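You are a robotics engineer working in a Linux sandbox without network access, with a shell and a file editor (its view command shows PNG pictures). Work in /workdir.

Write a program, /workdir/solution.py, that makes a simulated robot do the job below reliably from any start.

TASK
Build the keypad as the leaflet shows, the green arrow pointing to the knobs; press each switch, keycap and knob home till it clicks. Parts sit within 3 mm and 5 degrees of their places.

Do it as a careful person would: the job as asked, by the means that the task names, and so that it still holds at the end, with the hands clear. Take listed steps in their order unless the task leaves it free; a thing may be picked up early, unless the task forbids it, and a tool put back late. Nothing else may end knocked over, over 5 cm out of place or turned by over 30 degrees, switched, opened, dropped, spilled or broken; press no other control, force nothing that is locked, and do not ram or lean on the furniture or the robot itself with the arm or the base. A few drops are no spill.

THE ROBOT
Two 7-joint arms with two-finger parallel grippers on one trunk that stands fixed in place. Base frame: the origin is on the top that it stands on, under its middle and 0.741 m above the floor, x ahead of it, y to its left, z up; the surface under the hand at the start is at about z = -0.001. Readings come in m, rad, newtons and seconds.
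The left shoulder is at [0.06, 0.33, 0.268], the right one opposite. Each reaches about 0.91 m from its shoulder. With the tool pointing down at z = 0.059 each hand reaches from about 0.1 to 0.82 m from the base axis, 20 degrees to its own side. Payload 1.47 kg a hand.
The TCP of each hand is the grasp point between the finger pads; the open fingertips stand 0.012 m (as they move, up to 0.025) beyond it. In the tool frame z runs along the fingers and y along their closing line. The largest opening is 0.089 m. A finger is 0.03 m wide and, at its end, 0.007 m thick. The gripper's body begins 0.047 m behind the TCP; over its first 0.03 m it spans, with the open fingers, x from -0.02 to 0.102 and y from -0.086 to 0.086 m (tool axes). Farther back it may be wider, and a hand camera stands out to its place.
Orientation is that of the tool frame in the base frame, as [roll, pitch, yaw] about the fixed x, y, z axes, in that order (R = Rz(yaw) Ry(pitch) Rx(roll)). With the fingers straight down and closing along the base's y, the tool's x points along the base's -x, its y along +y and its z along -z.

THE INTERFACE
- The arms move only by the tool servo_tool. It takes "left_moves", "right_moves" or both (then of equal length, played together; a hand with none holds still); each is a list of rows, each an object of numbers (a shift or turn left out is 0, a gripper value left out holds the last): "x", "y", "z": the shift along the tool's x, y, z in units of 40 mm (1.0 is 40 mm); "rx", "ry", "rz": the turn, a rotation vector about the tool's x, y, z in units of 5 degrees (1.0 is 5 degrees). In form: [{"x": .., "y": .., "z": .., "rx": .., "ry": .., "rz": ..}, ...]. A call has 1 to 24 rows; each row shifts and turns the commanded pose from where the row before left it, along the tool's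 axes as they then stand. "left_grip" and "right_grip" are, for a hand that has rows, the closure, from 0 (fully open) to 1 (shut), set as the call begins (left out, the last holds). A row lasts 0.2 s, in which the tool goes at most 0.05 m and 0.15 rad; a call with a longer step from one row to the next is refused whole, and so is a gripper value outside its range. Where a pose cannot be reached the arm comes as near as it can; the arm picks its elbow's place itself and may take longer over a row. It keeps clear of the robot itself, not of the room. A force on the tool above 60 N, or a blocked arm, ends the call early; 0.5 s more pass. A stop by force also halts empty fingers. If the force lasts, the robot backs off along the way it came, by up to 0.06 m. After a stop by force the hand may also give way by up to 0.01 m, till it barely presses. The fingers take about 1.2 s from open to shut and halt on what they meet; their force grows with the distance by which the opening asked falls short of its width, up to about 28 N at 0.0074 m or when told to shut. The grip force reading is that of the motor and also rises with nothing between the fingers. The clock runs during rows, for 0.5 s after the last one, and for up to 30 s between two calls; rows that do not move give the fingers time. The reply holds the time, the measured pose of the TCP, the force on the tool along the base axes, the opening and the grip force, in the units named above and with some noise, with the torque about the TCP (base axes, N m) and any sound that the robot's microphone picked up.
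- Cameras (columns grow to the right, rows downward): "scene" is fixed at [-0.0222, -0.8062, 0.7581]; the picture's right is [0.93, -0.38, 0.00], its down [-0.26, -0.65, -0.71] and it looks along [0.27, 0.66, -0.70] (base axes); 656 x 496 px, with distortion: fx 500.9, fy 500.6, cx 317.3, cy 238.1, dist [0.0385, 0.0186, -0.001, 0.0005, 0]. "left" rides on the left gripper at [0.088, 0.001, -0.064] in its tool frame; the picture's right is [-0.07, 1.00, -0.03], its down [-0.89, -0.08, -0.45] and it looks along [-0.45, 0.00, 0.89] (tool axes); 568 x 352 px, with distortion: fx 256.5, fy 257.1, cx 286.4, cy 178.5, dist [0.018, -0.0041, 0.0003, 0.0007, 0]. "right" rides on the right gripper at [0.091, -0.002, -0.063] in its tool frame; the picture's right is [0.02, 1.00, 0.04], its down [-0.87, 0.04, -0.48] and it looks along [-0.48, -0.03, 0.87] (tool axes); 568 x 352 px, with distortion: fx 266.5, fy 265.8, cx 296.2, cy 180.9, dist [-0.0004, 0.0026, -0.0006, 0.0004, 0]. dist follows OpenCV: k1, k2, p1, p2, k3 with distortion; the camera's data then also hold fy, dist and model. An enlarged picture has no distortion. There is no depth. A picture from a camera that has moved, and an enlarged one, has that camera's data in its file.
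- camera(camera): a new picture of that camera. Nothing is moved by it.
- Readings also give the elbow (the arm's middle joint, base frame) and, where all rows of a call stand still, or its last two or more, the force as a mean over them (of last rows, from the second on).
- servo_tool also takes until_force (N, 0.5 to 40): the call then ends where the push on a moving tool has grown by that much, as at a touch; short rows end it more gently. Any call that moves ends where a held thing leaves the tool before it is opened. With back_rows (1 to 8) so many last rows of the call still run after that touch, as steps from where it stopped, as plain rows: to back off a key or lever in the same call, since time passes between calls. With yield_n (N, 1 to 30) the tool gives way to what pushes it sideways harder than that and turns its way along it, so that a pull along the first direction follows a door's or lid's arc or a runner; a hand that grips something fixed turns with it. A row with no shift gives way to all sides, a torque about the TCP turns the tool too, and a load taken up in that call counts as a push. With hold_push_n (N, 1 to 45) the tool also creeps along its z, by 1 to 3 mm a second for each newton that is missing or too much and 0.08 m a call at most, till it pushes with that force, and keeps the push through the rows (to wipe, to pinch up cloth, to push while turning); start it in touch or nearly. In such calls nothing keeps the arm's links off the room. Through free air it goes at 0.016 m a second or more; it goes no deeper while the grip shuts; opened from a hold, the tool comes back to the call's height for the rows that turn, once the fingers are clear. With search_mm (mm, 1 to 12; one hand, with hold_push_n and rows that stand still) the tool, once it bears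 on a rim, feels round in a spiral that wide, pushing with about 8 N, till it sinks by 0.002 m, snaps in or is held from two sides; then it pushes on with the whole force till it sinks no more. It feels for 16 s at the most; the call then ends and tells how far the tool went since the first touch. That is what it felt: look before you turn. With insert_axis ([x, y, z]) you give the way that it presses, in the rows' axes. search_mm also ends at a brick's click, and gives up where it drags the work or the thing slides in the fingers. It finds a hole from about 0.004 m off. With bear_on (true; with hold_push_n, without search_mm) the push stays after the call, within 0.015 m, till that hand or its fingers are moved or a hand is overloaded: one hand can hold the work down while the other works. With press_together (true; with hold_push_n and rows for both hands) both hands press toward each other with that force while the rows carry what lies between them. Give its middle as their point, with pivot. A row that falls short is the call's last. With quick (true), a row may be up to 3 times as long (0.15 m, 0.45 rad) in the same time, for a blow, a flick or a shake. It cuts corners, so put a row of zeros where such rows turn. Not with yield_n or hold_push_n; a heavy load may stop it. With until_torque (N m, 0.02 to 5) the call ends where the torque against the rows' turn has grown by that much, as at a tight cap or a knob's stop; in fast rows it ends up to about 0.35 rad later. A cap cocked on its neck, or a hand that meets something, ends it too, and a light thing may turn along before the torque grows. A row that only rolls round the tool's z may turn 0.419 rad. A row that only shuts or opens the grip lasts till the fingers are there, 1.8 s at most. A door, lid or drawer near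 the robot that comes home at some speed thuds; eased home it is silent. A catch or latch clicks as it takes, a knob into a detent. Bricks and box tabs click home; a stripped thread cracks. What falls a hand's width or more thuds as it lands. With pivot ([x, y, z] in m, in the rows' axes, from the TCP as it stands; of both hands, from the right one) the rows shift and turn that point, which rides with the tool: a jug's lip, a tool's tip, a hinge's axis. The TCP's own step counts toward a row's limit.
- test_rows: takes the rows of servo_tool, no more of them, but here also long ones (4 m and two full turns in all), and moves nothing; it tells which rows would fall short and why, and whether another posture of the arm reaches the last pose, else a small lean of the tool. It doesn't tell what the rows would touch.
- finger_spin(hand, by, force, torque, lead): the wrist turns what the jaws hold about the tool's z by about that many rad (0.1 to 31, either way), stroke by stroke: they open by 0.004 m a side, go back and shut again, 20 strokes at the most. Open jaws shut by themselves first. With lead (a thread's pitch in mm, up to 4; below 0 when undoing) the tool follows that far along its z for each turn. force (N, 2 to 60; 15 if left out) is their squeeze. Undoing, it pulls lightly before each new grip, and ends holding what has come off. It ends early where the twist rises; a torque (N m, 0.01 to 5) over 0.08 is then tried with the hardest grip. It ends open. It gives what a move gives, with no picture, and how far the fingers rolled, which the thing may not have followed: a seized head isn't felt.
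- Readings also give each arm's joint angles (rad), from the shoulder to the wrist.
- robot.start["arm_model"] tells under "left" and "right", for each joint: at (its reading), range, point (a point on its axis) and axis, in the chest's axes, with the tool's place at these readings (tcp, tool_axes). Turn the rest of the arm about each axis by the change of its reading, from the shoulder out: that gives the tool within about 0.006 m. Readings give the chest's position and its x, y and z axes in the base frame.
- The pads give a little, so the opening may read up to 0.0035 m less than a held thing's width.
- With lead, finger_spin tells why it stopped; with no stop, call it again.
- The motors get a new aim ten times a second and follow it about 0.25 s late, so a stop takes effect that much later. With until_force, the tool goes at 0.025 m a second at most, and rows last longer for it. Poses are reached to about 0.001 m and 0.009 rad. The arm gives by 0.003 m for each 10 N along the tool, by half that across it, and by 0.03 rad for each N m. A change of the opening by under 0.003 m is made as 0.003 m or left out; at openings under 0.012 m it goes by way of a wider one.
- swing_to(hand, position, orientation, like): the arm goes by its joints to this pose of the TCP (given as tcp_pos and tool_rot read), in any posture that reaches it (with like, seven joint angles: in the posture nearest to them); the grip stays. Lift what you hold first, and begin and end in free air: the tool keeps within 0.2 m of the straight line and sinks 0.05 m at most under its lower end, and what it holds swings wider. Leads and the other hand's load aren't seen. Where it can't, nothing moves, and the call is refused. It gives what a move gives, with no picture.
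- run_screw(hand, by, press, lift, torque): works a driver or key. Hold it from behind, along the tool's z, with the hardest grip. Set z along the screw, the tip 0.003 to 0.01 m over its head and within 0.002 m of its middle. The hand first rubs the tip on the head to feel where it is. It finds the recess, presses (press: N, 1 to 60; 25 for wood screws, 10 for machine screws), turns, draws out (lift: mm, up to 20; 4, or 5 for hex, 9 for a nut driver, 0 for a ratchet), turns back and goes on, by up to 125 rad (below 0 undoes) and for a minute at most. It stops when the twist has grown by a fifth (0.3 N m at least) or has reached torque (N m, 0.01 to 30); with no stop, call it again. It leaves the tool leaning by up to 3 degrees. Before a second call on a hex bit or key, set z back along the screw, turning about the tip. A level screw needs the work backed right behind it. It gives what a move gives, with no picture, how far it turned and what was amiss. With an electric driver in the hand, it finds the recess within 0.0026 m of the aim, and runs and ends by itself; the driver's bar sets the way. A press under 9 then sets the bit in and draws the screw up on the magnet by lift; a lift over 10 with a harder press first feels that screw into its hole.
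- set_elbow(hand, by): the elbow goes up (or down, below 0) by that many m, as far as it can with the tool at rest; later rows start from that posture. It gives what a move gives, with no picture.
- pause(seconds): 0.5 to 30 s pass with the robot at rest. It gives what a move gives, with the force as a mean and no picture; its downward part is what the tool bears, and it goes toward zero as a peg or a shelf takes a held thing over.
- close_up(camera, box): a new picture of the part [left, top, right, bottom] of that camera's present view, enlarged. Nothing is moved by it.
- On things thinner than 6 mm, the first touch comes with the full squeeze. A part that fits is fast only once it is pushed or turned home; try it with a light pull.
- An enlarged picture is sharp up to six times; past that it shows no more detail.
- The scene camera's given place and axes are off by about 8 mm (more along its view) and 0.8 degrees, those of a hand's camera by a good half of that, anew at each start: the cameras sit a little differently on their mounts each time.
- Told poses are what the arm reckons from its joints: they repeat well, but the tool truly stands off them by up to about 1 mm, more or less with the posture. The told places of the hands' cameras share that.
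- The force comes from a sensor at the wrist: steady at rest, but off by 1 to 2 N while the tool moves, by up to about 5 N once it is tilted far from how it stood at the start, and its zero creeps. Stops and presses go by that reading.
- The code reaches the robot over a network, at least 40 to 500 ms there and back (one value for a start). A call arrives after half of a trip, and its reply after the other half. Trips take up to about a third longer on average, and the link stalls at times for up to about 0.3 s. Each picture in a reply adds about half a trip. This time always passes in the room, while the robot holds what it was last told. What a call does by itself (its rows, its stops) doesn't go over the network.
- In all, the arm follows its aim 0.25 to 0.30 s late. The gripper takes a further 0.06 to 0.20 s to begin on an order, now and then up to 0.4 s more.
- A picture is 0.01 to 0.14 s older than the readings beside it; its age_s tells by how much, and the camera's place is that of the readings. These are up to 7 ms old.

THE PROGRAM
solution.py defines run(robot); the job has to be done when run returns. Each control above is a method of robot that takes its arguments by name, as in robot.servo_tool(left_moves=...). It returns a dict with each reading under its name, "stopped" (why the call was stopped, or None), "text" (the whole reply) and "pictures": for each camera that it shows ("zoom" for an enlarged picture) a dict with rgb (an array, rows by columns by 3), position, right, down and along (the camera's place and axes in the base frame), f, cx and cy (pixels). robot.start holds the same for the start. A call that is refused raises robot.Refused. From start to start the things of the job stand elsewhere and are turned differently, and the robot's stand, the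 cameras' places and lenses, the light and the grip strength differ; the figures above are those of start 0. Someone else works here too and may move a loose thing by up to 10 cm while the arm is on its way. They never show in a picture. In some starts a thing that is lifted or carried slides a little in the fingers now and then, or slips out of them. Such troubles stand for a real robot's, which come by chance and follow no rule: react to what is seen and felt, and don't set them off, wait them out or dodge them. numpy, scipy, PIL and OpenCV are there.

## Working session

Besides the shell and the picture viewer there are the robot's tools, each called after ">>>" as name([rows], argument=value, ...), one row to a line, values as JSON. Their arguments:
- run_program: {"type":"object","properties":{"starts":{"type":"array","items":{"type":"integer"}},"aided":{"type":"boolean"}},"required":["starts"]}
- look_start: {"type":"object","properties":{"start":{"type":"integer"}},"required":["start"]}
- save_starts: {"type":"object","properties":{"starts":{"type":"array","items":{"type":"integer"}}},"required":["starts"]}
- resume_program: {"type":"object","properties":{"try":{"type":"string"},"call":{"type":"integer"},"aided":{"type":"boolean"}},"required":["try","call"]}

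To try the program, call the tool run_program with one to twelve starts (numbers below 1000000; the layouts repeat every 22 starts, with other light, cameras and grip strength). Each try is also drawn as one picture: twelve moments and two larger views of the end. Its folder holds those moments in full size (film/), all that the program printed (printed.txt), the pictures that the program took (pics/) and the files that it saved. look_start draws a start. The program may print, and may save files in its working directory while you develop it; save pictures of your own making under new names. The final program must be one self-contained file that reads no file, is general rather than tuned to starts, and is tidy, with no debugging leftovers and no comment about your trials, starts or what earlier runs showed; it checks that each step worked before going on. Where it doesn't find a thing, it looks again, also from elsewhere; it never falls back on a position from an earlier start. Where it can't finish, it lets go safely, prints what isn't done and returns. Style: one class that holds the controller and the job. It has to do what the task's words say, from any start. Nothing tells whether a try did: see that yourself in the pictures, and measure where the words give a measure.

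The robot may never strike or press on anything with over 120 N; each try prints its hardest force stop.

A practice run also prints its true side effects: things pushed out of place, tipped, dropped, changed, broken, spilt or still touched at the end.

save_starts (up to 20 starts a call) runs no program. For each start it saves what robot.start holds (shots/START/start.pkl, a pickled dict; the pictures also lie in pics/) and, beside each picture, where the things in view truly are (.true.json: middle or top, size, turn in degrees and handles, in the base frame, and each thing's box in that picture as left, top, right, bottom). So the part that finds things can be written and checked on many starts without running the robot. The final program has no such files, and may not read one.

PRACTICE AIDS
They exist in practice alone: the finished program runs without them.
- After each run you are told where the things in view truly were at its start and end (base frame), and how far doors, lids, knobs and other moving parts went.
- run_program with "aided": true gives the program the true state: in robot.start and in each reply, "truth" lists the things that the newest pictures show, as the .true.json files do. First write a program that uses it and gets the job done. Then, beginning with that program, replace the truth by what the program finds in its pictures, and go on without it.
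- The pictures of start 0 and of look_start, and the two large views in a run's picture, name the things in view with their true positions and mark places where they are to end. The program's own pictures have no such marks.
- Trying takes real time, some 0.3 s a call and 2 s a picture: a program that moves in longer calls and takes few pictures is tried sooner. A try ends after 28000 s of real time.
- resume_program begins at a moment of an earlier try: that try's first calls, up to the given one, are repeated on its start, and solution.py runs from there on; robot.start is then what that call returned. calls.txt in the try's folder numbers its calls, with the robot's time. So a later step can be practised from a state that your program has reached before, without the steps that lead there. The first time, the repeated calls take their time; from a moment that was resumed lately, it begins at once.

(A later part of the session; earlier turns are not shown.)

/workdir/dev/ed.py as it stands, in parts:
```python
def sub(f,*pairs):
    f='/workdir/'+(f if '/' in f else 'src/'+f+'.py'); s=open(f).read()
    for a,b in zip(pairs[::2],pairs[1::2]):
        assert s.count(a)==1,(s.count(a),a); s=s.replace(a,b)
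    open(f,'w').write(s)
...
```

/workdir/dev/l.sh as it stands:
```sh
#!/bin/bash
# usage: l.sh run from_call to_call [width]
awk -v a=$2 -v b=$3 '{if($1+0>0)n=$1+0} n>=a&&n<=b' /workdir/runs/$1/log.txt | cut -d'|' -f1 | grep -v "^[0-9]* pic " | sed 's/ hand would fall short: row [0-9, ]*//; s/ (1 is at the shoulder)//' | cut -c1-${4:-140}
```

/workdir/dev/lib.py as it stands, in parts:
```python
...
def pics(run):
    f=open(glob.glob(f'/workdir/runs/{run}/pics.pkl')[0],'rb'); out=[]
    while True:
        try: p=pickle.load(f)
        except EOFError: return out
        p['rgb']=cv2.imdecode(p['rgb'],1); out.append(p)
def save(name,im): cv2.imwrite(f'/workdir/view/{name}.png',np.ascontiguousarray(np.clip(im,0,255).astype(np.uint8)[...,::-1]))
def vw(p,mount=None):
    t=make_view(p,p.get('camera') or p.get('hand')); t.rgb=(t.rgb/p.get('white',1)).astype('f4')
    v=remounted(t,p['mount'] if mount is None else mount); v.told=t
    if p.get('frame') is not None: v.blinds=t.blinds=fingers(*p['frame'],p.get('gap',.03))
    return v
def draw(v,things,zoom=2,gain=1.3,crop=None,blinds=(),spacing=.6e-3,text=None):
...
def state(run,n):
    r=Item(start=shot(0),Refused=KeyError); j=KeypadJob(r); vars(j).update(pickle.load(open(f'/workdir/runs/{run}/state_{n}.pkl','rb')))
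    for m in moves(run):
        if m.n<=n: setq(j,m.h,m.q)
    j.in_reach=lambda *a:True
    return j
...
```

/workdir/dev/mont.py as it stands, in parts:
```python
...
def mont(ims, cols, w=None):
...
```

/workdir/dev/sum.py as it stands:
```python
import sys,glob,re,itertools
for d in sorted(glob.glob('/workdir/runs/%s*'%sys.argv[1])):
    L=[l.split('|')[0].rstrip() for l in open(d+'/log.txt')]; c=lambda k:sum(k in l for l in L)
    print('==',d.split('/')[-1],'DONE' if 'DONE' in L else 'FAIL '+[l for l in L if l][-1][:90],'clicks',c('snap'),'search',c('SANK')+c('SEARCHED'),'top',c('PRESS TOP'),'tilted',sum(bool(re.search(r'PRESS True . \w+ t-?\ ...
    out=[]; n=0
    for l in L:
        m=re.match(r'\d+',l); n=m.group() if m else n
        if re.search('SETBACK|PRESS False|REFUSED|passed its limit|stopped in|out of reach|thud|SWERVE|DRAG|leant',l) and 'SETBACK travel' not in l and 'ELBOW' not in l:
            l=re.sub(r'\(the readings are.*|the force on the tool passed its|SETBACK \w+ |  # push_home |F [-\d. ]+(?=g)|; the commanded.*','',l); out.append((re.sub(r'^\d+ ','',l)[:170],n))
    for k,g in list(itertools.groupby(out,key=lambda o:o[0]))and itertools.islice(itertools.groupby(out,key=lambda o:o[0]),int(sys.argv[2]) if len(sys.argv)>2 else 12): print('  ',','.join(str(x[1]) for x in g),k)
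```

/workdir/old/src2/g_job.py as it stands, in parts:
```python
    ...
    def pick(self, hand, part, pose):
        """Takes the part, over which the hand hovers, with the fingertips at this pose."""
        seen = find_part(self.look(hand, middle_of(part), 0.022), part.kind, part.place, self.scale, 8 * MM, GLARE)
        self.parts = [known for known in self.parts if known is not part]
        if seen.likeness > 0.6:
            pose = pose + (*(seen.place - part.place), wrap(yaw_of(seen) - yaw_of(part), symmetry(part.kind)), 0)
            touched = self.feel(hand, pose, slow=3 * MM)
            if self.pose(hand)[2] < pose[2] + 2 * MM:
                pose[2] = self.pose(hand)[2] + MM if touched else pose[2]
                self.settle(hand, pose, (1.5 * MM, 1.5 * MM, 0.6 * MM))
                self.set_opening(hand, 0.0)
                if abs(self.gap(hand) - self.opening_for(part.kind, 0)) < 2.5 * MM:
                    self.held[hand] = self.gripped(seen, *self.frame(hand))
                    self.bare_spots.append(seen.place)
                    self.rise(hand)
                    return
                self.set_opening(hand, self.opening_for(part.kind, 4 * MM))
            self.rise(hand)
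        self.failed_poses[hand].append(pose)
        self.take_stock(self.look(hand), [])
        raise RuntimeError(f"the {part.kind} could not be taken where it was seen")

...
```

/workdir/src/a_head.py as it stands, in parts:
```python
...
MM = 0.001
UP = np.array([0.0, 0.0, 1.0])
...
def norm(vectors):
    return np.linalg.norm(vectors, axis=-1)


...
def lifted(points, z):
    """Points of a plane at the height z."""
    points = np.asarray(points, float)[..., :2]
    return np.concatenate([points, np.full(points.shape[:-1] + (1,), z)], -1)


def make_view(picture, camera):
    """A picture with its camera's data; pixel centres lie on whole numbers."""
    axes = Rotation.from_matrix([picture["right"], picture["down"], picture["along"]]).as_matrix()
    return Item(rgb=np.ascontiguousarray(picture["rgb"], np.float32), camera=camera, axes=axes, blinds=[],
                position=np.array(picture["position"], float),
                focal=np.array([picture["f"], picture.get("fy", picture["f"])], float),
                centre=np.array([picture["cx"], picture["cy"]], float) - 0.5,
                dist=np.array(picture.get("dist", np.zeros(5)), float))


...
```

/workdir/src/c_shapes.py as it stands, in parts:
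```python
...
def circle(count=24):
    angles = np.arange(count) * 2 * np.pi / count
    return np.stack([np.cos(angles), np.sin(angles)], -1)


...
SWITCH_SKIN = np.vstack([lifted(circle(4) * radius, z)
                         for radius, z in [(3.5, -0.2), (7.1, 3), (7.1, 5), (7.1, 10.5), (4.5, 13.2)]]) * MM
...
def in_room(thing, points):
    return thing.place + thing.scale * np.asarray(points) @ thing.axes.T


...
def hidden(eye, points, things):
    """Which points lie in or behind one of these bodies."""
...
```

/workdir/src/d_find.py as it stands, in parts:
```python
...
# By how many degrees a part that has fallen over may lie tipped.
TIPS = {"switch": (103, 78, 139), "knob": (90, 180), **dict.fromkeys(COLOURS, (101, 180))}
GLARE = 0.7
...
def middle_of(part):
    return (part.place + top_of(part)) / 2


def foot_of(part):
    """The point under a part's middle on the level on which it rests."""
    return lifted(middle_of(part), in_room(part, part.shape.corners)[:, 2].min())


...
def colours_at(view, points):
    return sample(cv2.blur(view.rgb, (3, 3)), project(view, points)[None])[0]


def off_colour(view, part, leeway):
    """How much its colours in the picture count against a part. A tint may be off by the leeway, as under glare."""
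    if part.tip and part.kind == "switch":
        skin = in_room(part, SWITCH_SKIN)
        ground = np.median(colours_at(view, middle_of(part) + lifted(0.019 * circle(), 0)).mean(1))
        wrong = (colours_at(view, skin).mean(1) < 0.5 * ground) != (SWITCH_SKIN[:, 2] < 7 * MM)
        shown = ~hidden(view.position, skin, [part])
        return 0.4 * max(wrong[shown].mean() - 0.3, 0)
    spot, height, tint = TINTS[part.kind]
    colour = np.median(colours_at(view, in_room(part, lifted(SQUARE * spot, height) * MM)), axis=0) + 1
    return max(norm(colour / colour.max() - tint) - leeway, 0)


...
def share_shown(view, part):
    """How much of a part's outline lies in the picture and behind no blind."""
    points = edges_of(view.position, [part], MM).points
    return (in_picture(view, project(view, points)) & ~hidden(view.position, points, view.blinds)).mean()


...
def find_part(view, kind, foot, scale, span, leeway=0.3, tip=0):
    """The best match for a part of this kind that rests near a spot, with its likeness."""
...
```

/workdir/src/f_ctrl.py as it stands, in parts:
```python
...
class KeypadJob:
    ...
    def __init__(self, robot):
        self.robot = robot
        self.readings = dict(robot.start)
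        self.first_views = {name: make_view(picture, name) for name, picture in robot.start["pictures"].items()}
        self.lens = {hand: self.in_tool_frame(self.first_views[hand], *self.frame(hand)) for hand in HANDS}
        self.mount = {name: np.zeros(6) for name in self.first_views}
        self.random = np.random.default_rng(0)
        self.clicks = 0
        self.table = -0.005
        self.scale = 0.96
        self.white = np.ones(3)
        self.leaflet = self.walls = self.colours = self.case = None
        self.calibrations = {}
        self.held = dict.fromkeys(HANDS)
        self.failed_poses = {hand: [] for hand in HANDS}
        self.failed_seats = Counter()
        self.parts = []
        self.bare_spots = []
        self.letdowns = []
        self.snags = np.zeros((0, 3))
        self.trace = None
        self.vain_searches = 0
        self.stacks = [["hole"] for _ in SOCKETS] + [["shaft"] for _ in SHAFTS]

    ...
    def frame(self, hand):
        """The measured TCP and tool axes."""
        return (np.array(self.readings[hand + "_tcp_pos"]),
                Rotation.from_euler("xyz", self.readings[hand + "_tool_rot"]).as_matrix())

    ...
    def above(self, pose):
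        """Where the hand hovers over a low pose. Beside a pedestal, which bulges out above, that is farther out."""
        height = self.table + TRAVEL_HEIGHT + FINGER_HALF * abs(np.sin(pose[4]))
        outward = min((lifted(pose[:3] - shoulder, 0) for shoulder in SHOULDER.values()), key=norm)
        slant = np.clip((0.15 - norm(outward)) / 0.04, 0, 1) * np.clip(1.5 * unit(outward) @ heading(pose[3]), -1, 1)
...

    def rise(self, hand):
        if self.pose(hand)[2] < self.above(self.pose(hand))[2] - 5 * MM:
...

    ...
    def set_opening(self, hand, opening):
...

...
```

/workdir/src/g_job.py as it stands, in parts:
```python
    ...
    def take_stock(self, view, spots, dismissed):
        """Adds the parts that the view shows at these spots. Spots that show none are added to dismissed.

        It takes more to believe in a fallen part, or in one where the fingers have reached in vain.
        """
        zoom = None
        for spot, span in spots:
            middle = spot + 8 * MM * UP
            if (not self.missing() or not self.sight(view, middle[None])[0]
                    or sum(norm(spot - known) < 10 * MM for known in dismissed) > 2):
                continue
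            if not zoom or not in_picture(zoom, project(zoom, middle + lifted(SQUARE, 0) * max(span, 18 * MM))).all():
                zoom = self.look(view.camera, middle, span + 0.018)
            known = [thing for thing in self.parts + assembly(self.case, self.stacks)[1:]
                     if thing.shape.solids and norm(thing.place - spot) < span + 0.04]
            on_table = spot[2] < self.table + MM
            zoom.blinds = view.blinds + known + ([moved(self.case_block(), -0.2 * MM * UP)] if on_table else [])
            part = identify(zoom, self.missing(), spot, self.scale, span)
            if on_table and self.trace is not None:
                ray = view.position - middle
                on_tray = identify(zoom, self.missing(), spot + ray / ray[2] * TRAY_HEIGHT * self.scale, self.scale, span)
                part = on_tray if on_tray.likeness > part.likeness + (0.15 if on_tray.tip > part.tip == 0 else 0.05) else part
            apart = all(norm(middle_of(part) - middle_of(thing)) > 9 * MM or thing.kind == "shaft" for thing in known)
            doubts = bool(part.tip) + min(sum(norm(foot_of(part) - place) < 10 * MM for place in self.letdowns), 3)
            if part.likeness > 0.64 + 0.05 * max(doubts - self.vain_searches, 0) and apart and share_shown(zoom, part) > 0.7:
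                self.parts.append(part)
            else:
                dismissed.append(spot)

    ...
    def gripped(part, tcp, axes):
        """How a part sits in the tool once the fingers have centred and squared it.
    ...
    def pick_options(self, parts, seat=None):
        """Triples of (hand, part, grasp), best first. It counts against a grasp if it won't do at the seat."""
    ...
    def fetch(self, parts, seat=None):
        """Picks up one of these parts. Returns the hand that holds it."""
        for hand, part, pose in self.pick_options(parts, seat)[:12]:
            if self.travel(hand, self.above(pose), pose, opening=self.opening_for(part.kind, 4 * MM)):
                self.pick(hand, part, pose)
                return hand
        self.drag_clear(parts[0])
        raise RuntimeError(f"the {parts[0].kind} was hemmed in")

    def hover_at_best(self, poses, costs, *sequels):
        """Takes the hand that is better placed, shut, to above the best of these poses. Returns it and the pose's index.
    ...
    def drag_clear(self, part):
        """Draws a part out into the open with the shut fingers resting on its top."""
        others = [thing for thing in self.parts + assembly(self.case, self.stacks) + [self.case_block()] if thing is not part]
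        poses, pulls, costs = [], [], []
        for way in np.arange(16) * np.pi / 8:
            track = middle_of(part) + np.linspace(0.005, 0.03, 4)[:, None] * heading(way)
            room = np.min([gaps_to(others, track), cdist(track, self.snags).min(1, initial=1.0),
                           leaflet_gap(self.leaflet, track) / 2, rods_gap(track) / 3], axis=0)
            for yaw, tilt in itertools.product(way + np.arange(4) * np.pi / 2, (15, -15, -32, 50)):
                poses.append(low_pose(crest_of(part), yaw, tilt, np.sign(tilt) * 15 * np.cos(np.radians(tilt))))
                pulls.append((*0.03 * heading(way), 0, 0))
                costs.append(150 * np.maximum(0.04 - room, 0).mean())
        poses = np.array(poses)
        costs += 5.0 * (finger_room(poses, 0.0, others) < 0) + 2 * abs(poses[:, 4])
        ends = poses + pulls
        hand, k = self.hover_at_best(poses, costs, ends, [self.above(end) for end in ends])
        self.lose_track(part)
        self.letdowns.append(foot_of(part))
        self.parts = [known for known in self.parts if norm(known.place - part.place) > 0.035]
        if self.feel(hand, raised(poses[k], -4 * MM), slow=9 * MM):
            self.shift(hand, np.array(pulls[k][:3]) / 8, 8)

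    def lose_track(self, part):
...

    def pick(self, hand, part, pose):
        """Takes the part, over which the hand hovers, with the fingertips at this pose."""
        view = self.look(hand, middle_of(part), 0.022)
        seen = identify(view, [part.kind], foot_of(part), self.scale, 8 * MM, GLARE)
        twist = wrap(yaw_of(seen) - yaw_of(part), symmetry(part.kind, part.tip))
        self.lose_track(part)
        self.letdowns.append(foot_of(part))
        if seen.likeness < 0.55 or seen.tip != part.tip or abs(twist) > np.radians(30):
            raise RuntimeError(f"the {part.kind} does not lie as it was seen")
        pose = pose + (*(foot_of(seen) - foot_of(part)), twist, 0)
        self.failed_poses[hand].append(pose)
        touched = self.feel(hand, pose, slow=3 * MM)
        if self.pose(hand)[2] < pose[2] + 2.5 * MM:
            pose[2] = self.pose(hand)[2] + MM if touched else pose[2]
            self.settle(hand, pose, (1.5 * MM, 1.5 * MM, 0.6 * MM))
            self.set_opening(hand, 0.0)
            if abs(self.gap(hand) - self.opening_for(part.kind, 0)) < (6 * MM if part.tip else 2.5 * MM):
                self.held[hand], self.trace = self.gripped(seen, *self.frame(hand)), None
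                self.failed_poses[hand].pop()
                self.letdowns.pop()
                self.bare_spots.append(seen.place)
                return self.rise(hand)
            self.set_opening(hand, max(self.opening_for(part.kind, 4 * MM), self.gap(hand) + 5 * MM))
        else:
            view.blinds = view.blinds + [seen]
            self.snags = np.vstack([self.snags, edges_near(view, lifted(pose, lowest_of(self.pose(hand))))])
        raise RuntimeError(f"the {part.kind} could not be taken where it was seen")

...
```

```bash
cd /workdir && (python dev/sum.py 023 30; python dev/sum.py 024 30) | grep -v SWERVE | cut -c1-150; dev/l.sh 025_start30 129 150 120 | grep -v "travel\|survey" | head -40
```

```text
== 023_start108 DONE clicks 16 search 1 top 1 tilted 0 unreach 2 thud 1
   335 PRESS False r purple t0 0.0 -0.0 7.7 > 0.1 -0.1 3.1 SEARCHED push6 NOCLICK > -0.1 0.1 2.6
   351 put_down/travel r t517 [471.2 147.4 63.8 106.7 0.0] g17.2 heard: thud
   357 the purple did not go in
   376 the case has moved
   420 the blue could not be taken where it was seen
== 023_start27 DONE clicks 16 search 1 top 3 tilted 1 unreach 2 thud 0
   94 DRAG black [349.2 135.0 1.2] yaw -136.9 tip 101
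   98 the black was hemmed in
   185,201,250,306,328,410,469 the black does not lie as it was seen
== 023_start29 FAIL GAVE UP clicks 6 search 5 top 0 tilted 3 unreach 39 thud 0
   264 DRAG switch [137.0 368.6 -5.3] yaw 30.8
   264 a part is out of reach
   270 DRAG switch [137.0 368.6 -5.3] yaw 30.8
   270 a part is out of reach
   276 DRAG switch [137.0 368.6 -5.3] yaw 30.8
   276 a part is out of reach
   282 DRAG switch [137.0 368.6 -5.3] yaw 30.8
   282 a part is out of reach
   288 DRAG switch [137.0 368.6 -5.3] yaw 30.8
   288 a part is out of reach
   294 DRAG switch [137.0 368.6 -5.3] yaw 30.8
   294 a part is out of reach
   300 DRAG switch [137.0 368.6 -5.3] yaw 30.8
   300 a part is out of reach
   306 DRAG switch [137.0 368.6 -5.3] yaw 30.8
   306 a part is out of reach
   312 DRAG switch [137.0 368.6 -5.3] yaw 30.8
   312 a part is out of reach
   318 DRAG switch [137.0 368.6 -5.3] yaw 30.8
   318 a part is out of reach
   324 DRAG switch [137.0 368.6 -5.3] yaw 30.8
   324 a part is out of reach
   330 DRAG switch [137.0 368.6 -5.3] yaw 30.8
   330 a part is out of reach
   336 DRAG switch [137.0 368.6 -5.3] yaw 30.8
   336 a part is out of reach
   342 DRAG switch [137.0 368.6 -5.3] yaw 30.8
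   342 a part is out of reach
   348 DRAG switch [137.0 368.6 -5.3] yaw 30.8
   348 a part is out of reach
== 023_start31 DONE clicks 16 search 2 top 3 tilted 4 unreach 6 thud 0
   30 touch_plate/feel r t40 [270.1 -59.4 19.3 -91.0 0.0] g0.0 stopped in row 11 (right hand):  limit at 60 N 
== 023_start32 DONE clicks 16 search 2 top 2 tilted 4 unreach 10 thud 0
   192 the switch could not be taken where it was seen
== 023_start35 DONE clicks 16 search 1 top 2 tilted 1 unreach 3 thud 0
   481 the knob did not go in
== 023_start36 DONE clicks 16 search 3 top 8 tilted 1 unreach 0 thud 0
   161 insert/travel l t239 [259.8 64.0 67.3 13.9 -2.6] g0.0 stopped in row 3 (left hand): the held thing left the tool
   161 a part slipped out of the left hand
   225 the switch could not be taken where it was seen
== 023_start37 DONE clicks 16 search 2 top 0 tilted 1 unreach 1 thud 0
   204 the switch could not be taken where it was seen
   251 pick/rise r t316 [347.7 159.5 65.4 160.0 0.1] g0.0 stopped in row 5 (right hand): the held thing left the tool
   251 a part slipped out of the right hand
   299 the switch did not go in
   467 pick/rise r t601 [364.9 -401.3 65.8 73.2 0.1] g0.0 stopped in row 5 (right hand): the held thing left the tool
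   467 a part slipped out of the right hand
== 023_start39 DONE clicks 16 search 4 top 2 tilted 1 unreach 1 thud 0
   171 the switch could not be taken where it was seen
   419 the black did not go in
== 023_start40 FAIL GAVE UP clicks 6 search 1 top 0 tilted 3 unreach 51 thud 0
   171 insert/travel r t259 [203.5 128.3 62.7 -26.1 0.8] g0.0 stopped in row 7 (right hand): the held thing left the tool
   171 a part slipped out of the right hand
   173 DRAG switch [60.5 52.1 5.1] yaw 151.4 tip 139
   180 the switch was hemmed in
   266,280,317 the switch could not be taken where it was seen
   404 pick/rise l t596 [224.9 376.2 70.8 -5.1 -29.7] g0.0 stopped in row 6 (left hand): the held thing left the tool
   404 a part slipped out of the left hand
   448 pick/feel l t647 [128.0 398.2 31.7 -166.9 52.1] g20.9 left hand out of reach, approached as far as the arm can: row 14 (row 14: the arm would m
   448 the left hand was short of its aim
   455 DRAG switch [112.9 393.9 -8.6] yaw 13.1
   455 a part is out of reach
   458 DRAG switch [112.9 393.9 -8.6] yaw 13.1
   458 a part is out of reach
   461 DRAG switch [112.9 393.9 -8.6] yaw 13.1
   461 a part is out of reach
   464 DRAG switch [112.9 393.9 -8.6] yaw 13.1
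   464 a part is out of reach
   467 DRAG switch [112.9 393.9 -8.6] yaw 13.1
   467 a part is out of reach
   470 DRAG switch [112.9 393.9 -8.6] yaw 13.1
   470 a part is out of reach
   473 DRAG switch [112.9 393.9 -8.6] yaw 13.1
   473 a part is out of reach
   476 DRAG switch [112.9 393.9 -8.6] yaw 13.1
   476 a part is out of reach
   479 DRAG switch [112.9 393.9 -8.6] yaw 13.1
   479 a part is out of reach
   482 DRAG switch [112.9 393.9 -8.6] yaw 13.1
   482 a part is out of reach
   485 DRAG switch [112.9 393.9 -8.6] yaw 13.1
== 023_start41 DONE clicks 16 search 2 top 3 tilted 1 unreach 0 thud 0
   122 the switch did not go in
   229 insert/travel l t370 [246.9 -24.9 62.6 -40.8 2.9] g0.0 stopped in row 9 (left hand): the held thing left the tool
   229 a part slipped out of the left hand
   432 insert/travel l t728 [277.6 -268.4 63.0 -178.8 -0.5] g0.0 stopped in row 5 (left hand): the held thing left the tool
   432 a part slipped out of the left hand
== 023_start46 DONE clicks 16 search 1 top 0 tilted 0 unreach 1 thud 0
   234 the switch could not be taken where it was seen
== 024_start110 FAIL GAVE UP clicks 0 search 0 top 0 tilted 0 unreach 2 thud 0
   134 insert/travel l t208 [95.9 -105.1 73.4 -72.6 -0.1] g0.0 stopped in row 13 (left hand): the held thing left the tool
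   134 a part slipped out of the left hand
   245,245,245,245,245,245,245,245,245,245,245,245,245,245,245,245 there is no room to put the switch down
== 024_start111 DONE clicks 16 search 3 top 6 tilted 1 unreach 2 thud 0
   32 touch_plate/feel l t53 [210.1 117.3 14.3 75.8 0.0] g0.0 stopped in row 16 (left hand):  limit at 60 N 
== 024_start25 DONE clicks 16 search 4 top 0 tilted 4 unreach 1 thud 0
   325 the green did not go in
== 024_start28 DONE clicks 16 search 1 top 4 tilted 0 unreach 0 thud 0
   129 the switch could not be taken where it was seen
   393 the red could not be taken where it was seen
== 024_start29 DONE clicks 16 search 1 top 7 tilted 4 unreach 6 thud 0
   292 the switch did not go in
== 024_start30 DONE clicks 16 search 4 top 2 tilted 0 unreach 1 thud 0
== 024_start33 DONE clicks 16 search 2 top 2 tilted 1 unreach 0 thud 0
== 024_start34 DONE clicks 16 search 0 top 9 tilted 3 unreach 5 thud 0
   569 pick/feel l t734 [75.5 -223.5 7.1 140.1 -19.9] g30.0 left hand out of reach, approached as far as the arm can: row 18 (row 18: the arm would me
   569 the left hand was short of its aim
== 024_start38 DONE clicks 16 search 1 top 6 tilted 2 unreach 0 thud 0
   459 the red could not be taken where it was seen
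== 024_start40 DONE clicks 16 search 0 top 1 tilted 4 unreach 6 thud 0
== 024_start48 DONE clicks 16 search 4 top 4 tilted 0 unreach 2 thud 0
   26 the right hand did not touch the plate
== 024_start65 DONE clicks 16 search 4 top 7 tilted 0 unreach 0 thud 0
   96 the switch could not be taken where it was seen
129 insert/set_opening r t210 [344.9 -6.2 67.9 -19.2 0.0] F -0.3 0.0 -0.5 g0.0 
SETBACK sab dropped
STEP 1 switch n 129 cpu 37
SEEK {'switch': 1}
  # find_part switch [368.5 -87.0 5.4] yaw 59.4 tip 103 like 0.89
  # seek_parts PARTS missing {}
  # find_part switch [374.4 -77.1 -3.2] yaw 62.0 like 0.17
  # find_part switch [368.5 -87.4 5.4] yaw 58.9 tip 103 like 0.86
  # find_part switch [374.7 -76.5 2.6] yaw -118.9 tip 78 like 0.88
  # find_part switch [376.6 -72.7 9.8] yaw -118.1 tip 139 like 0.64
SETBACK fit the switch does not lie as it was seen
STEP 1 switch n 134 cpu 39
SEEK {'switch': 1}
  # find_part switch [368.5 -87.4 5.4] yaw 59.2 tip 103 like 0.84
  # find_part switch [374.9 -76.3 2.6] yaw -119.4 tip 78 like 0.82
  # find_part switch [376.5 -72.6 9.8] yaw -119.9 tip 139 like 0.60
  # find_part switch [381.7 -64.0 16.5] yaw -120.9 tip 103 like 0.54
  # seek_parts PARTS missing {}
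  # find_part switch [375.0 -76.5 -3.2] yaw 61.4 like 0.11
  # find_part switch [368.9 -87.1 5.4] yaw 58.9 tip 103 like 0.85
  # find_part switch [375.2 -76.2 2.6] yaw -119.7 tip 78 like 0.87
  # find_part switch [377.1 -72.4 9.8] yaw -118.1 tip 139 like 0.58
SETBACK fit the switch does not lie as it was seen
STEP 1 switch n 140 cpu 42
SEEK {'switch': 1}
  # find_part switch [368.8 -87.2 5.4] yaw 58.9 tip 103 like 0.82
  # find_part switch [375.8 -76.1 2.6] yaw -124.8 tip 78 like 0.70
  # find_part switch [377.5 -72.7 9.8] yaw -120.5 tip 139 like 0.57
  # find_part switch [381.1 -64.3 13.7] yaw -122.0 tip 78 like 0.53
  # seek_parts PARTS missing {}
  # find_part switch [374.5 -76.8 -3.2] yaw 61.4 like 0.18
  # find_part switch [368.7 -87.2 5.4] yaw 59.0 tip 103 like 0.86
  # find_part switch [374.9 -76.2 2.6] yaw -119.2 tip 78 like 0.90
  # find_part switch [376.8 -72.5 9.8] yaw -117.4 tip 139 like 0.64
SETBACK fit the switch does not lie as it was seen
STEP 1 switch n 145 cpu 44
SEEK {'switch': 1}
  # find_part switch [368.5 -87.3 5.4] yaw 59.0 tip 103 like 0.78
  # find_part switch [375.0 -76.2 2.6] yaw -119.4 tip 78 like 0.79
  # find_part switch [377.0 -72.7 9.8] yaw -119.5 tip 139 like 0.63
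```

```bash
cd /workdir && cat > /tmp/a.py <<'E'
exec(open('/workdir/dev/lib.py').read())
ps={p['n']:p for p in pics('025_start30')}
j=state('025_start30',129); ims=[]
for n in (134,140):
    v=vw(ps[n]); T=np.array([.3715,-.082,j.table])
    for tip in (103,78):
        b=find_part(v,'switch',T,j.scale,.008,.7,tip); skin=in_room(b,SWITCH_SKIN)
        print(n,tip,b.likeness,off_colour(v,b,.7),np.median(colours_at(v, middle_of(b) + lifted(0.019 * circle(), 0)).mean(1)),[(int(z*1000),int(c)) for z,c,s in zip(SWITCH_SKIN[:,2],colours_at(v,skin).mean(1),~hidden(v.position,skin,[b])) if s])
        d=v.focal[0]/norm(T-v.position)*1e-3
        ims.append(draw(v,[b],zoom=8/d,crop=250,text='%d %.2f'%(n,b.likeness)))
ps={p['n']:p for p in pics('023_start27')}
for n in (185,201,250,306):
    v=vw(ps[n]); ims.append(cv2.resize(draw(v,[],zoom=1,crop=352),(250,250)))
save('a',mont(ims,4))
E
python /tmp/a.py; dev/l.sh 023_start27 178 202 120 | grep -v "travel\|survey" | head -24
```

```text
134 103 0.8645099142862449 0.08000000000000002 120.30907 [(3, 79), (5, 44), (10, 80), (10, 116), (10, 33), (13, 50), (13, 61), (13, 54)]
134 78 0.7545456129709076 0.08000000000000002 127.728165 [(0, 35), (0, 49), (0, 49), (0, 48), (3, 71), (3, 116), (3, 95), (5, 115), (5, 90), (10, 70)]
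140 103 0.8466747076510865 0.08000000000000002 129.60347 [(3, 84), (5, 47), (10, 82), (10, 125), (10, 43), (13, 56), (13, 66), (13, 56)]
140 78 0.774619263319144 0.08000000000000002 135.13814 [(0, 35), (0, 53), (0, 39), (0, 53), (3, 84), (3, 124), (3, 108), (5, 124), (5, 92), (10, 71)]
  # find_part black [206.6 51.9 1.2] yaw -146.6 tip 101 like 0.67
  # seek_parts PARTS missing {}
  # find_part black [197.5 47.6 -8.1] yaw 34.3 like 0.20
  # find_part black [199.3 50.4 1.2] yaw -145.5 tip 101 like 0.42
  # find_part black [195.7 47.9 4.8] yaw 34.3 tip 180 like 0.42
SETBACK fit the black does not lie as it was seen
STEP 0 switch n 185 cpu 67
SEEK {'black': 1}
  # find_part black [102.4 68.8 4.8] yaw 60.7 tip 180 like 0.58
  # find_part black [282.8 21.6 1.2] yaw -55.9 tip 101 like 0.66
  # seek_parts PARTS missing {}
  # find_part black [292.6 18.8 -8.1] yaw 34.1 like 0.09
  # find_part black [289.9 20.2 1.2] yaw -55.8 tip 101 like 0.38
  # find_part black [289.4 21.9 4.8] yaw 29.8 tip 180 like 0.30
SETBACK fit the black does not lie as it was seen
STEP 0 switch n 201 cpu 72
SEEK {'black': 1}
```

View /workdir/view/a.png

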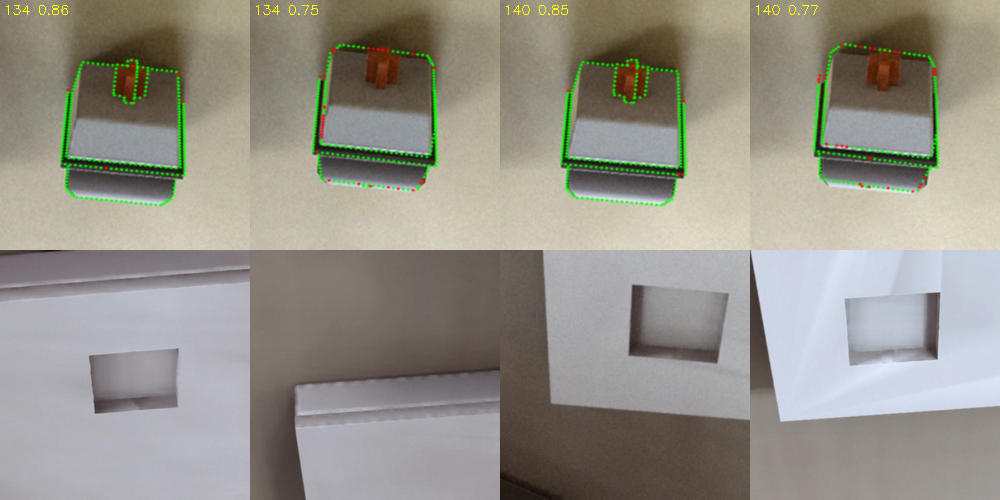

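```bash
cd /workdir && cat dev/ed.py && cp -r src old/src5 && cat > /tmp/e.py <<'E'
exec(open('/workdir/dev/ed.py').read())
sub('d_find.py','"switch": (103, 78, 139)','"switch": (103, 78, 90, 139)',
'''        return 0.4 * max(wrong[shown].mean() - 0.3, 0)
''','''        red, green, _ = colours_at(view, in_room(part, [15.8 * MM * UP]))[0]
        return 0.4 * max(wrong[shown].mean() - 0.3, 0) + 0.06 * (red < 1.5 * green)
''')
sub('g_job.py','share_shown(zoom, part) > 0.7','share_shown(zoom, part) > 0.6',
'''        """Picks up one of these parts. Returns the hand that holds it."""
        for hand, part, pose in self.pick_options(parts, seat)[:12]:
''','''        """Picks up one of these parts. Returns the hand that holds it.

        A part that no grasp suits, or beside which the fingers keep meeting something, is first drawn into the open.
        """
        free = [part for part in parts if count_near(self.blockages, foot_of(part)) % 3 < 2]
        for hand, part, pose in self.pick_options(free, seat)[:12]:
''',
'''        hand, k = self.hover_at_best(poses, costs, ends, [self.above(end) for end in ends])
        self.lose_track(part)
        self.letdowns.append(foot_of(part))
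''','''        self.lose_track(part)
        self.letdowns.append(foot_of(part))
        self.blockages.append(foot_of(part))
        hand, k = self.hover_at_best(poses, costs, ends, [self.above(end) for end in ends])
''',
'''                    or sum(norm(spot - known) < 10 * MM for known in dismissed) > 2):
''','''                    or count_near(dismissed, spot) > 2):
''',
'''min(sum(norm(foot_of(part) - place) < 10 * MM for place in self.letdowns), 3)''','''min(count_near(self.letdowns, foot_of(part)), 3)''',
'''        self.letdowns.append(foot_of(part))
        if seen.likeness < 0.55 or seen.tip != part.tip or abs(twist) > np.radians(30):
''','''        if seen.likeness < 0.75:
            self.letdowns.append(foot_of(part))
        if seen.likeness < 0.55 or abs(seen.tip - part.tip) > 30 or abs(twist) > np.radians(30):
''',
'''                self.held[hand], self.trace = self.gripped(seen, *self.frame(hand)), None
                self.failed_poses[hand].pop()
                self.letdowns.pop()
''','''                self.held[hand] = self.gripped(seen, *self.frame(hand))
                self.trace, self.vain_searches = None, 0
                self.failed_poses[hand].pop()
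''',
'''                return self.rise(hand)
            self.set_opening(hand, max(''','''                return self.rise(hand)
            self.letdowns.append(foot_of(part))
            self.set_opening(hand, max(''',
'''            view.blinds = view.blinds + [seen]
''','''            self.blockages.append(foot_of(part))
            view.blinds = view.blinds + [seen]
''')
sub('f_ctrl.py','''        self.letdowns = []
''','''        self.letdowns = []
        self.blockages = []
''')
sub('a_head.py','''def make_view(''','''def count_near(places, spot):
    return sum(norm(place - spot) < 10 * MM for place in places)


def make_view(''')
E
python /tmp/e.py; cat src/b_leaflet.py src/e_arm.py
```

```text
def sub(f,*pairs):
    f='/workdir/'+(f if '/' in f else 'src/'+f+'.py'); s=open(f).read()
    for a,b in zip(pairs[::2],pairs[1::2]):
        assert s.count(a)==1,(s.count(a),a); s=s.replace(a,b)
    open(f,'w').write(s)
def redef(f,name,new):
    """replace a function or method"""
    import re
    f='/workdir/src/'+f+'.py'; s=open(f).read(); m=re.search(r'^( *)def %s\('%name,s,re.M); ind=m.group(1)
    e=re.compile(r'\n+(?= {0,%d}\S)|\n*\Z'%len(ind)).search(s,m.end())
    open(f,'w').write(s[:m.start()]+new.strip('\n')+s[e.start():] if new else s[:m.start()]+s[e.end():])


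# ---------------------------------------------------------------- the leaflet

# Printed colours of the keys and knobs, relative to the grey of the printed case.
PRINTED = {"red": (1.25, 0.45, 0.45), "yellow": (1.3, 0.95, 0.3), "green": (0.45, 0.85, 0.5),
           "blue": (0.4, 0.6, 1.2), "purple": (0.8, 0.45, 1.1), "white": (1.3, 1.3, 1.3),
           "black": (0.45, 0.45, 0.45), "knob": (1.35, 0.95, 0.3)}
PANEL_HALF = np.array([0.07, 0.0427])
# The leaflet's frame: origin in the middle of its foot, x to the reader's right, y away from the reader.
PANEL_PLACE = np.array([0.121, 0.03, 0.056])
LEAFLET_SIZE = np.array([0.43, 0.2, 0.265])
LEAFLET_LEAN = np.radians(60)


def read_panel(rgb, quad):
    """Reads a quad as the leaflet's plan of the keypad: (misfit, the colour of each socket, the plan's grey)."""
    plan = np.float32(SQUARE * CASE_HALF * (1, -1))
    to_picture = cv2.getPerspectiveTransform(plan, np.float32(quad))

    def colour(centres, offsets):
        pixels = cv2.perspectiveTransform(np.float32(centres[:, None] + offsets), to_picture)
        return np.median(sample(rgb, pixels).astype(float) + 1, axis=1)

    ring = np.vstack([SQUARE * 4.5, (SQUARE + np.roll(SQUARE, 1, 0)) * 2.7]) * MM
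    bare = colour(np.array([(x, y) for x in (-65, -30, 0, 35, 70) for y in (-42, 0, 42)]) * MM, SQUARE * MM)
    grey = np.median(bare, axis=0)
    cost = norm(colour(SOCKETS, ring)[:, None] / grey - np.array([PRINTED[name] for name in COLOURS]))
    sockets, names = linear_sum_assignment(cost)
    misfit = (cost[sockets, names].mean() + 0.5 * norm(colour(SHAFTS, ring) / grey - PRINTED["knob"]).mean()
              + norm(bare / grey - 1).mean())
    return misfit, [COLOURS[k] for k in names], grey


def find_panel(view):
    """The best match for the leaflet's plan in a view, or None."""
    grey = cv2.GaussianBlur(cv2.cvtColor(view.rgb, cv2.COLOR_RGB2GRAY), (0, 0), 0.7)
    best = None
    for quad in dark_quads(grey, 30 * 1.1 ** np.arange(21), 300, 5):
        for k in range(4):
            corners = np.roll(quad, k, 0)
            misfit, colours, plate = read_panel(view.rgb, corners)
            if misfit < (best.misfit if best else 0.7):
                best = Item(view=view, corners=corners, misfit=misfit, colours=colours, grey=plate)
    return best


def locate_leaflet(panels):
    """The leaflet's frame, from views of its plan."""
    def misses(x):
        axes = turn("z", x[3]) @ turn("x", x[4])
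        corners = x[:3] + lifted(SQUARE * PANEL_HALF * (1, -1) * x[5], 0) @ axes.T
        terms = [(x[2] - PANEL_PLACE[2]) / 0.005, (x[4] - LEAFLET_LEAN) / 0.01, (x[5] - 1) / 0.025]
        for panel in panels:
            off = project(panel.view, corners) - panel.corners
            terms += [*(off - off.mean(0)).ravel(), *off.mean(0) / (0.02 * panel.view.focal)]
        return np.array(terms)

    middle = on_level(panels[0].view, panels[0].corners.mean(0), PANEL_PLACE[2])
    foot = on_level(panels[0].view, panels[0].corners[[3, 2]], 0.015)
    yaw = np.arctan2(*(foot[1] - foot[0])[1::-1])
    x = least_squares(misses, [*middle, yaw, LEAFLET_LEAN, 1.0], x_scale=0.01).x
    axes = turn("z", x[3])
    return Item(origin=lifted(x[:3] - axes @ PANEL_PLACE, 0.0), axes=axes)


# ---------------------------------------------------------------- the arms
# A hand's pose is (x, y, z, yaw, tilt): the place of its fingertips, the direction in which its camera
# stands out, and how far the fingertips are swung to that side from pointing straight down.

SHOULDER = {"left": np.array([0.06, 0.33, 0.268]), "right": np.array([0.06, -0.33, 0.268])}
JOINT_SIGNS = {"left": np.array([-1, 1, -1, 1, -1, 1, -1]), "right": np.ones(7)}
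UPPER_ARM = np.array([0.0525, 0.0, 0.293])
FOREARM = np.array([-0.0775, 0.0, 0.3425])
WRIST_OFFSET = 0.076
HAND_LENGTH = 0.247
FINGERTIP = 0.0245
FINGER_HALF = 0.015
FULL_OPENING = 0.0889
ARM_GIVE = np.array([0.15, 0.15, 0.35]) * MM  # for each newton
JOINT_LIMITS = np.array([2.95, 1.9, 2.95, 3.13, 2.95, 3.0, 2.92])

# Balls that cover the right shoulder, upper arm, forearm, wrist and tool: x, y, z in the link's frame, and the radius.
# The left arm is the mirror image of the right.
LINK_BALLS = {link: np.array(balls) * MM for link, balls in {
    1: [(0, 74, 0, 57), (0, 60, 80, 60)],
    2: [(0, 0, 125, 65), (10, 0, 210, 56), (53, 0, 293, 60), (52, -65, 293, 55)],
    3: [(-60, -56, 60, 55), (-77, 0, 110, 54), (-74, 0, 180, 48), (-74, -4, 245, 50)],
    5: [(0, 20, 0, 45), (-8, -35, 0, 50), (-75, 0, 0, 47), (-72, 0, 60, 47)],
    6: [(-3, 0, -128, 47), (0, 12, -85, 40), (0, -12, -85, 40), (0, 40, -55, 23), (0, -40, -55, 23),
        (60, 0, -90, 17), (92, 0, -79, 19),
        (0, 22, -26, 21), (0, -22, -26, 21), (0, 11, 14, 19), (0, -11, 14, 19)]}.items()}
RADII = np.vstack(list(LINK_BALLS.values()))[:, 3]
# The index of the first ball of the elbow, the forearm, the wrist and the fingers.
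ELBOW_BALL, FOREARM_BALL, WRIST_BALL, FINGER_BALL = 4, 6, 10, 21
# Rods that cover the trunk and the arms' pedestals: both ends and the radius.
RODS = np.array([(32, 0, 28, -59, 0, 274, 20), (-21, 0, 0, 0, 0, 35, 50), (40, 0, 90, -300, 0, 700, 15),
                 *(rod for y in (330, -330) for rod in [(78, y, 60, 55, y, 178, 67), (60, y, 178, 60, y, 266, 67)])]) * MM


def other(hand):
    return HANDS[1 - HANDS.index(hand)]


def pose_at(place, z, yaw, tilt=0.0):
    return np.array([place[0], place[1], z, yaw, tilt])


def raised(pose, by):
    return pose + (0, 0, by, 0, 0)


def heading(yaw):
    return np.array([np.cos(yaw), np.sin(yaw), 0.0])


def low_pose(point, yaw, tilt, ahead):
    """The pose, tilted by so many degrees, whose fingertips reach down to a point's level so many mm ahead of it."""
    tilt = np.radians(tilt)
    return pose_at(point + ahead * MM * heading(yaw), point[2] + FINGER_HALF * abs(np.sin(tilt)), yaw, tilt)


def lowest_of(pose):
    """The level to which the fingertips reach down."""
    return pose[2] - FINGER_HALF * abs(np.sin(pose[4]))


def tool_frames(poses):
    """TCPs and tool axes of an array of poses."""
    poses = np.atleast_2d(poses)
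    axes = turn("z", poses[:, [3]]) @ np.diag([1.0, -1.0, -1.0]) @ turn("y", poses[:, [4]])
    return poses[:, :3] - FINGERTIP * axes[:, :, 2], axes


def pose_of(tcp, axes):
    yaw = np.arctan2(axes[0, 1], -axes[1, 1])
    return np.array([*tcp + FINGERTIP * axes[:, 2], yaw, np.arctan2(axes[:, 2] @ heading(yaw), -axes[2, 2])])


def held_by(part, tcp, axes):
    """The part in the frame of the tool."""
    return moved(part, -tcp, axes.T, tcp)


def poses_for(held, places, yaws):
    """The poses that stand a held part upright at these places and yaws."""
    tilt = np.arctan2(held.axes[0, 2], -held.axes[2, 2])
    (tcp,), (axes,) = tool_frames(pose_at((0, 0), 0, 0, tilt))
    carried = moved(held, tcp, axes, np.zeros(3))
    yaws = np.reshape(yaws, (-1, 1)) - yaw_of(carried)
    return np.hstack([places - turn("z", yaws) @ carried.place, yaws, np.full_like(yaws, tilt)])


def gaps_to(things, points):
    """A lower bound of each point's distance to the nearest of these bodies."""
    gaps = np.full(points.shape[:-1], np.inf)
    for thing in things:
        for planes in (one.planes for one in thing.shape.solids):
            gaps = np.minimum(gaps, (on_body(thing, points) @ planes[:, :3].T + planes[:, 3]).max(-1))
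    return gaps


def finger_room(poses, opening, things):
    """How far the open fingers keep from these bodies at each pose."""
    outline = np.array([(x * half, side * (opening / 2 + y), FINGERTIP - back) for side in (1, -1)
                        for x in np.linspace(-1, 1, 9)
                        for half, y, back in np.array([(15, 0, 0), (15, 7.5, 0), (12, 14, 9), (10, 19, 28)]) * MM])
    tcps, axes = tool_frames(poses)
    return gaps_to(things, tcps[:, None] + outline @ axes.transpose(0, 2, 1)).min(1)


def snagged(poses, opening, points):
    """How many of these points the open fingers would come down on at each pose."""
    tcps, axes = tool_frames(poses)
    x, y, z = np.moveaxis((points - tcps[:, None]) @ axes, -1, 0)
    return ((abs(x) < FINGER_HALF + MM) & (abs(abs(y) - opening / 2 - 5 * MM) < 9 * MM) & (z < FINGERTIP + MM)).sum(1)


def steps_along(path, length, angle):
    """Poses along a path, without its first, no farther apart than this length and angle."""
    steps = []
    for a, b in zip(path, path[1:]):
        swing = norm(b[3:] - a[3:])
        count = np.ceil(max((norm(b[:3] - a[:3]) + FINGERTIP * abs(b[4] - a[4])) / length, swing / angle, 1))
        steps.append(np.linspace(a, b, int(count) + 1)[1:])
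    return np.vstack(steps)


def rows_through(frame, frames):
    """The rows that take the tool from one frame through the others."""
    rows = []
    for (tcp, axes), (next_tcp, next_axes) in zip([frame] + frames, frames):
        shift = (next_tcp - tcp) @ axes / 0.04
        spin = Rotation.from_matrix(axes.T @ next_axes).as_rotvec(degrees=True) / 5
        rows.append(dict(zip(("x", "y", "z", "rx", "ry", "rz"), np.r_[shift, spin].round(6).tolist())))
    return rows


def arm_frames(hand, joints):
    """Origins and axes of the seven links, for an (n, 7) array of joint angles. The last is the tool's frame."""
    angles = np.atleast_2d(joints) * JOINT_SIGNS[hand]
    axes = list(itertools.accumulate((turn(a, angles[:, [k]]) for k, a in enumerate("zyzyzyz")), np.matmul))
    shoulder = np.tile(SHOULDER[hand], (len(angles), 1))
    elbow = shoulder + axes[2] @ UPPER_ARM
    wrist = elbow + axes[3] @ FOREARM
    tcp = wrist + axes[5] @ (-WRIST_OFFSET, 0.0, HAND_LENGTH)
    return [shoulder] * 3 + [elbow, wrist, wrist, tcp], axes[:6] + [axes[6] * (-1, -1, 1)]


def arm_balls(hand, joints):
    """Centres of the balls that cover the arm."""
    origins, axes = arm_frames(hand, joints)
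    mirror = (1, JOINT_SIGNS[hand][0], 1)
    return np.concatenate([origins[link][:, None] + (balls[:, :3] * mirror) @ axes[link].transpose(0, 2, 1)
                           for link, balls in LINK_BALLS.items()], axis=1)


def tracked_joints(hand, joints, paths):
    """The postures in which the arm follows each path of poses, if it moves its joints as little as it can."""
    joints = np.tile(joints, (len(paths), 1))
    postures = []
    for poses in paths.transpose(1, 0, 2):
        tcp, tool = tool_frames(poses)
        for _ in range(2):
            origins, axes = arm_frames(hand, joints)
            pivots = np.stack([link[:, :, 2 - k % 2] for k, link in enumerate(axes)], 1) * JOINT_SIGNS[hand][:, None]
            slopes = np.concatenate([np.cross(pivots, origins[6][:, None] - np.stack(origins, 1)), pivots], -1)
            error = np.hstack([tcp - origins[6], Rotation.from_matrix(tool @ axes[6].transpose(0, 2, 1)).as_rotvec()])
            pull = np.linalg.solve(slopes.transpose(0, 2, 1) @ slopes + 1e-5 * np.eye(6), error[..., None])
            joints = joints + (slopes @ pull)[..., 0]
        postures.append(joints)
    return np.stack(postures, 1)


def likely_joints(hand, poses):
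    """The most upright posture for each pose, and how awkward it is (infinite where there is none)."""
    def angle_about(axis, a, b):
        return np.arctan2((np.cross(a, b) * axis).sum(-1), (a * b).sum(-1))

    upper, fore = norm(UPPER_ARM), norm(FOREARM)
    upper_kink, fore_kink = np.arcsin(UPPER_ARM[0] / upper), np.arcsin(-FOREARM[0] / fore)
    tcp, axes = tool_frames(poses)
    x, y, z = axes.transpose(2, 0, 1)[:, :, None]
    root = tcp[:, None] - HAND_LENGTH * z - SHOULDER[hand]
    swivel = np.array([0, 0.2, -0.2, 0.5, -0.5, 0.9, -0.9, 1.3, -1.3, 1.7, -1.7])
    q7 = wrap(np.arctan2(-(root * y)[..., :2].sum(-1), (root * x)[..., :2].sum(-1)) + swivel)
    outward = np.cos(q7)[..., None] * x - np.sin(q7)[..., None] * y
    reach = root - WRIST_OFFSET * outward
    along, across = (reach * z).sum(-1), (reach * outward).sum(-1)
    cos_bend = (norm(reach) ** 2 - upper ** 2 - fore ** 2) / (2 * upper * fore)
    bend = np.arccos(np.clip(cos_bend, -1, 1))
    slant = np.arctan2(upper * np.sin(bend), fore + upper * np.cos(bend)) + fore_kink
    cos_wrist = norm(reach) * np.cos(slant) / np.hypot(along, across)
    q4 = bend + upper_kink + fore_kink
    q6 = np.arctan2(across, along) - np.arccos(np.clip(cos_wrist, -1, 1))
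    forearm = np.sin(q6)[..., None] * outward + np.cos(q6)[..., None] * z
    hinge = unit(np.cross(reach, forearm))
    q5 = angle_about(forearm, hinge, np.cross(outward, z))
    arm = np.cos(q4)[..., None] * forearm - np.sin(q4)[..., None] * np.cross(hinge, forearm)
    side = np.where((np.cross(UP, arm) * hinge).sum(-1) < 0, -1, 1)
    q2 = side * np.arccos(np.clip(arm[..., 2], -1, 1))
    q1 = np.arctan2(side * arm[..., 1], side * arm[..., 0])
    q3 = angle_about(arm, np.stack([-np.sin(q1), np.cos(q1), 0 * q1], -1), hinge)
    possible = (cos_bend < 0.99) & (abs(cos_wrist) < 1) & (q4 < JOINT_LIMITS[3]) & (abs(q7) < JOINT_LIMITS[6])
    awkward = np.where(possible, 2 * abs(hinge[..., 2]) + 0.5 * abs(swivel), np.inf)
    best = np.arange(len(tcp)), awkward.argmin(1)
    return np.stack([q1, q2, q3, q4, q5, q6, q7], -1)[best] * JOINT_SIGNS[hand], awkward[best]


def rods_gap(points):
    """Each point's distance to the fixed parts of the robot."""
    offsets, runs = points[..., None, :] - RODS[:, :3], RODS[:, 3:6] - RODS[:, :3]
    shares = np.clip((offsets * runs).sum(-1) / norm(runs) ** 2, 0, 1)
    return (norm(offsets - shares[..., None] * runs) - RODS[:, 6]).min(-1)


def body_gap(balls):
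    """How far each posture keeps from the fixed parts of the robot, and its hand from its own shoulder."""
    own = norm(balls[:, WRIST_BALL:, None] - balls[:, None, :2]) - RADII[WRIST_BALL:, None] - RADII[:2]
    return np.minimum(own.min((1, 2)), (rods_gap(balls[:, ELBOW_BALL:]) - RADII[ELBOW_BALL:]).min(1))


def arms_gaps(balls, other_balls):
    """How far each ball of one arm's postures keeps from all the given postures of the other.

    The robot doesn't keep its hands from each other by itself, so they count as nearer than they are.
    """
    reaches = RADII + RADII[:, None]
    reaches[WRIST_BALL:, WRIST_BALL:] += 0.03
    flat = balls.reshape(-1, 3)
    return np.min([(cdist(flat, one).reshape(-1, *reaches.shape) - reaches).min(2) for one in other_balls], axis=0)


def leaflet_gap(leaflet, points):
    """A lower bound of the distance to the leaflet and its stand."""
    x, y, z = np.moveaxis((points - leaflet.origin) @ leaflet.axes, -1, 0)
    front = z * np.cos(LEAFLET_LEAN) - y * np.sin(LEAFLET_LEAN)
    profile = np.max([front, z - LEAFLET_SIZE[2], y - LEAFLET_SIZE[1]], axis=0)
    side = abs(x) - LEAFLET_SIZE[0] / 2
    return np.where((side > 0) & (profile > 0), np.hypot(side, profile), np.maximum(side, profile))


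def likely_walls(leaflet, free_balls):
    """Planes (normals, offsets) beyond which a wall may stand: behind the leaflet and at the table's ends.

    The leaflet may stand askew, so each wall is taken at three angles. None cuts where the arms are.
    """
    normals, offsets = [], []
    sides = [(0, 0.75, 0.3), (90, 0.25, 0.1), (180, 0.7, 0.18)]
    for (angle, distance, elbow_room), skew in itertools.product(sides, (-10, 0, 10)):
        normal = leaflet.axes @ heading(np.radians(angle + skew))
        normals.append(normal)
        offsets.append(max(leaflet.origin @ normal + distance, (free_balls @ normal + RADII).max() + 0.01,
                           *(SHOULDER[hand] @ normal + elbow_room for hand in HANDS)))
    return np.array(normals), np.array(offsets)Traceback (most recent call last):
  File "/tmp/e.py", line 2, in <module>
    sub('d_find.py','"switch": (103, 78, 139)','"switch": (103, 78, 90, 139)',
    ~~~^^^^^^^^^^^^^^^^^^^^^^^^^^^^^^^^^^^^^^^^^^^^^^^^^^^^^^^^^^^^^^^^^^^^^^^
    '''        return 0.4 * max(wrong[shown].mean() - 0.3, 0)
    ^^^^^^^^^^^^^^^^^^^^^^^^^^^^^^^^^^^^^^^^^^^^^^^^^^^^^^^^^
    ''','''        red, green, _ = colours_at(view, in_room(part, [15.8 * MM * UP]))[0]
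    ^^^^^^^^^^^^^^^^^^^^^^^^^^^^^^^^^^^^^^^^^^^^^^^^^^^^^^^^^^^^^^^^^^^^^^^^^^^^^^^^^^^
            return 0.4 * max(wrong[shown].mean() - 0.3, 0) + 0.06 * (red < 1.5 * green)
            ^^^^^^^^^^^^^^^^^^^^^^^^^^^^^^^^^^^^^^^^^^^^^^^^^^^^^^^^^^^^^^^^^^^^^^^^^^^
    ''')
    ^^^^
  File "<string>", line 2, in sub
FileNotFoundError: [Errno 2] No such file or directory: '/workdir/src/d_find.py.py'
```

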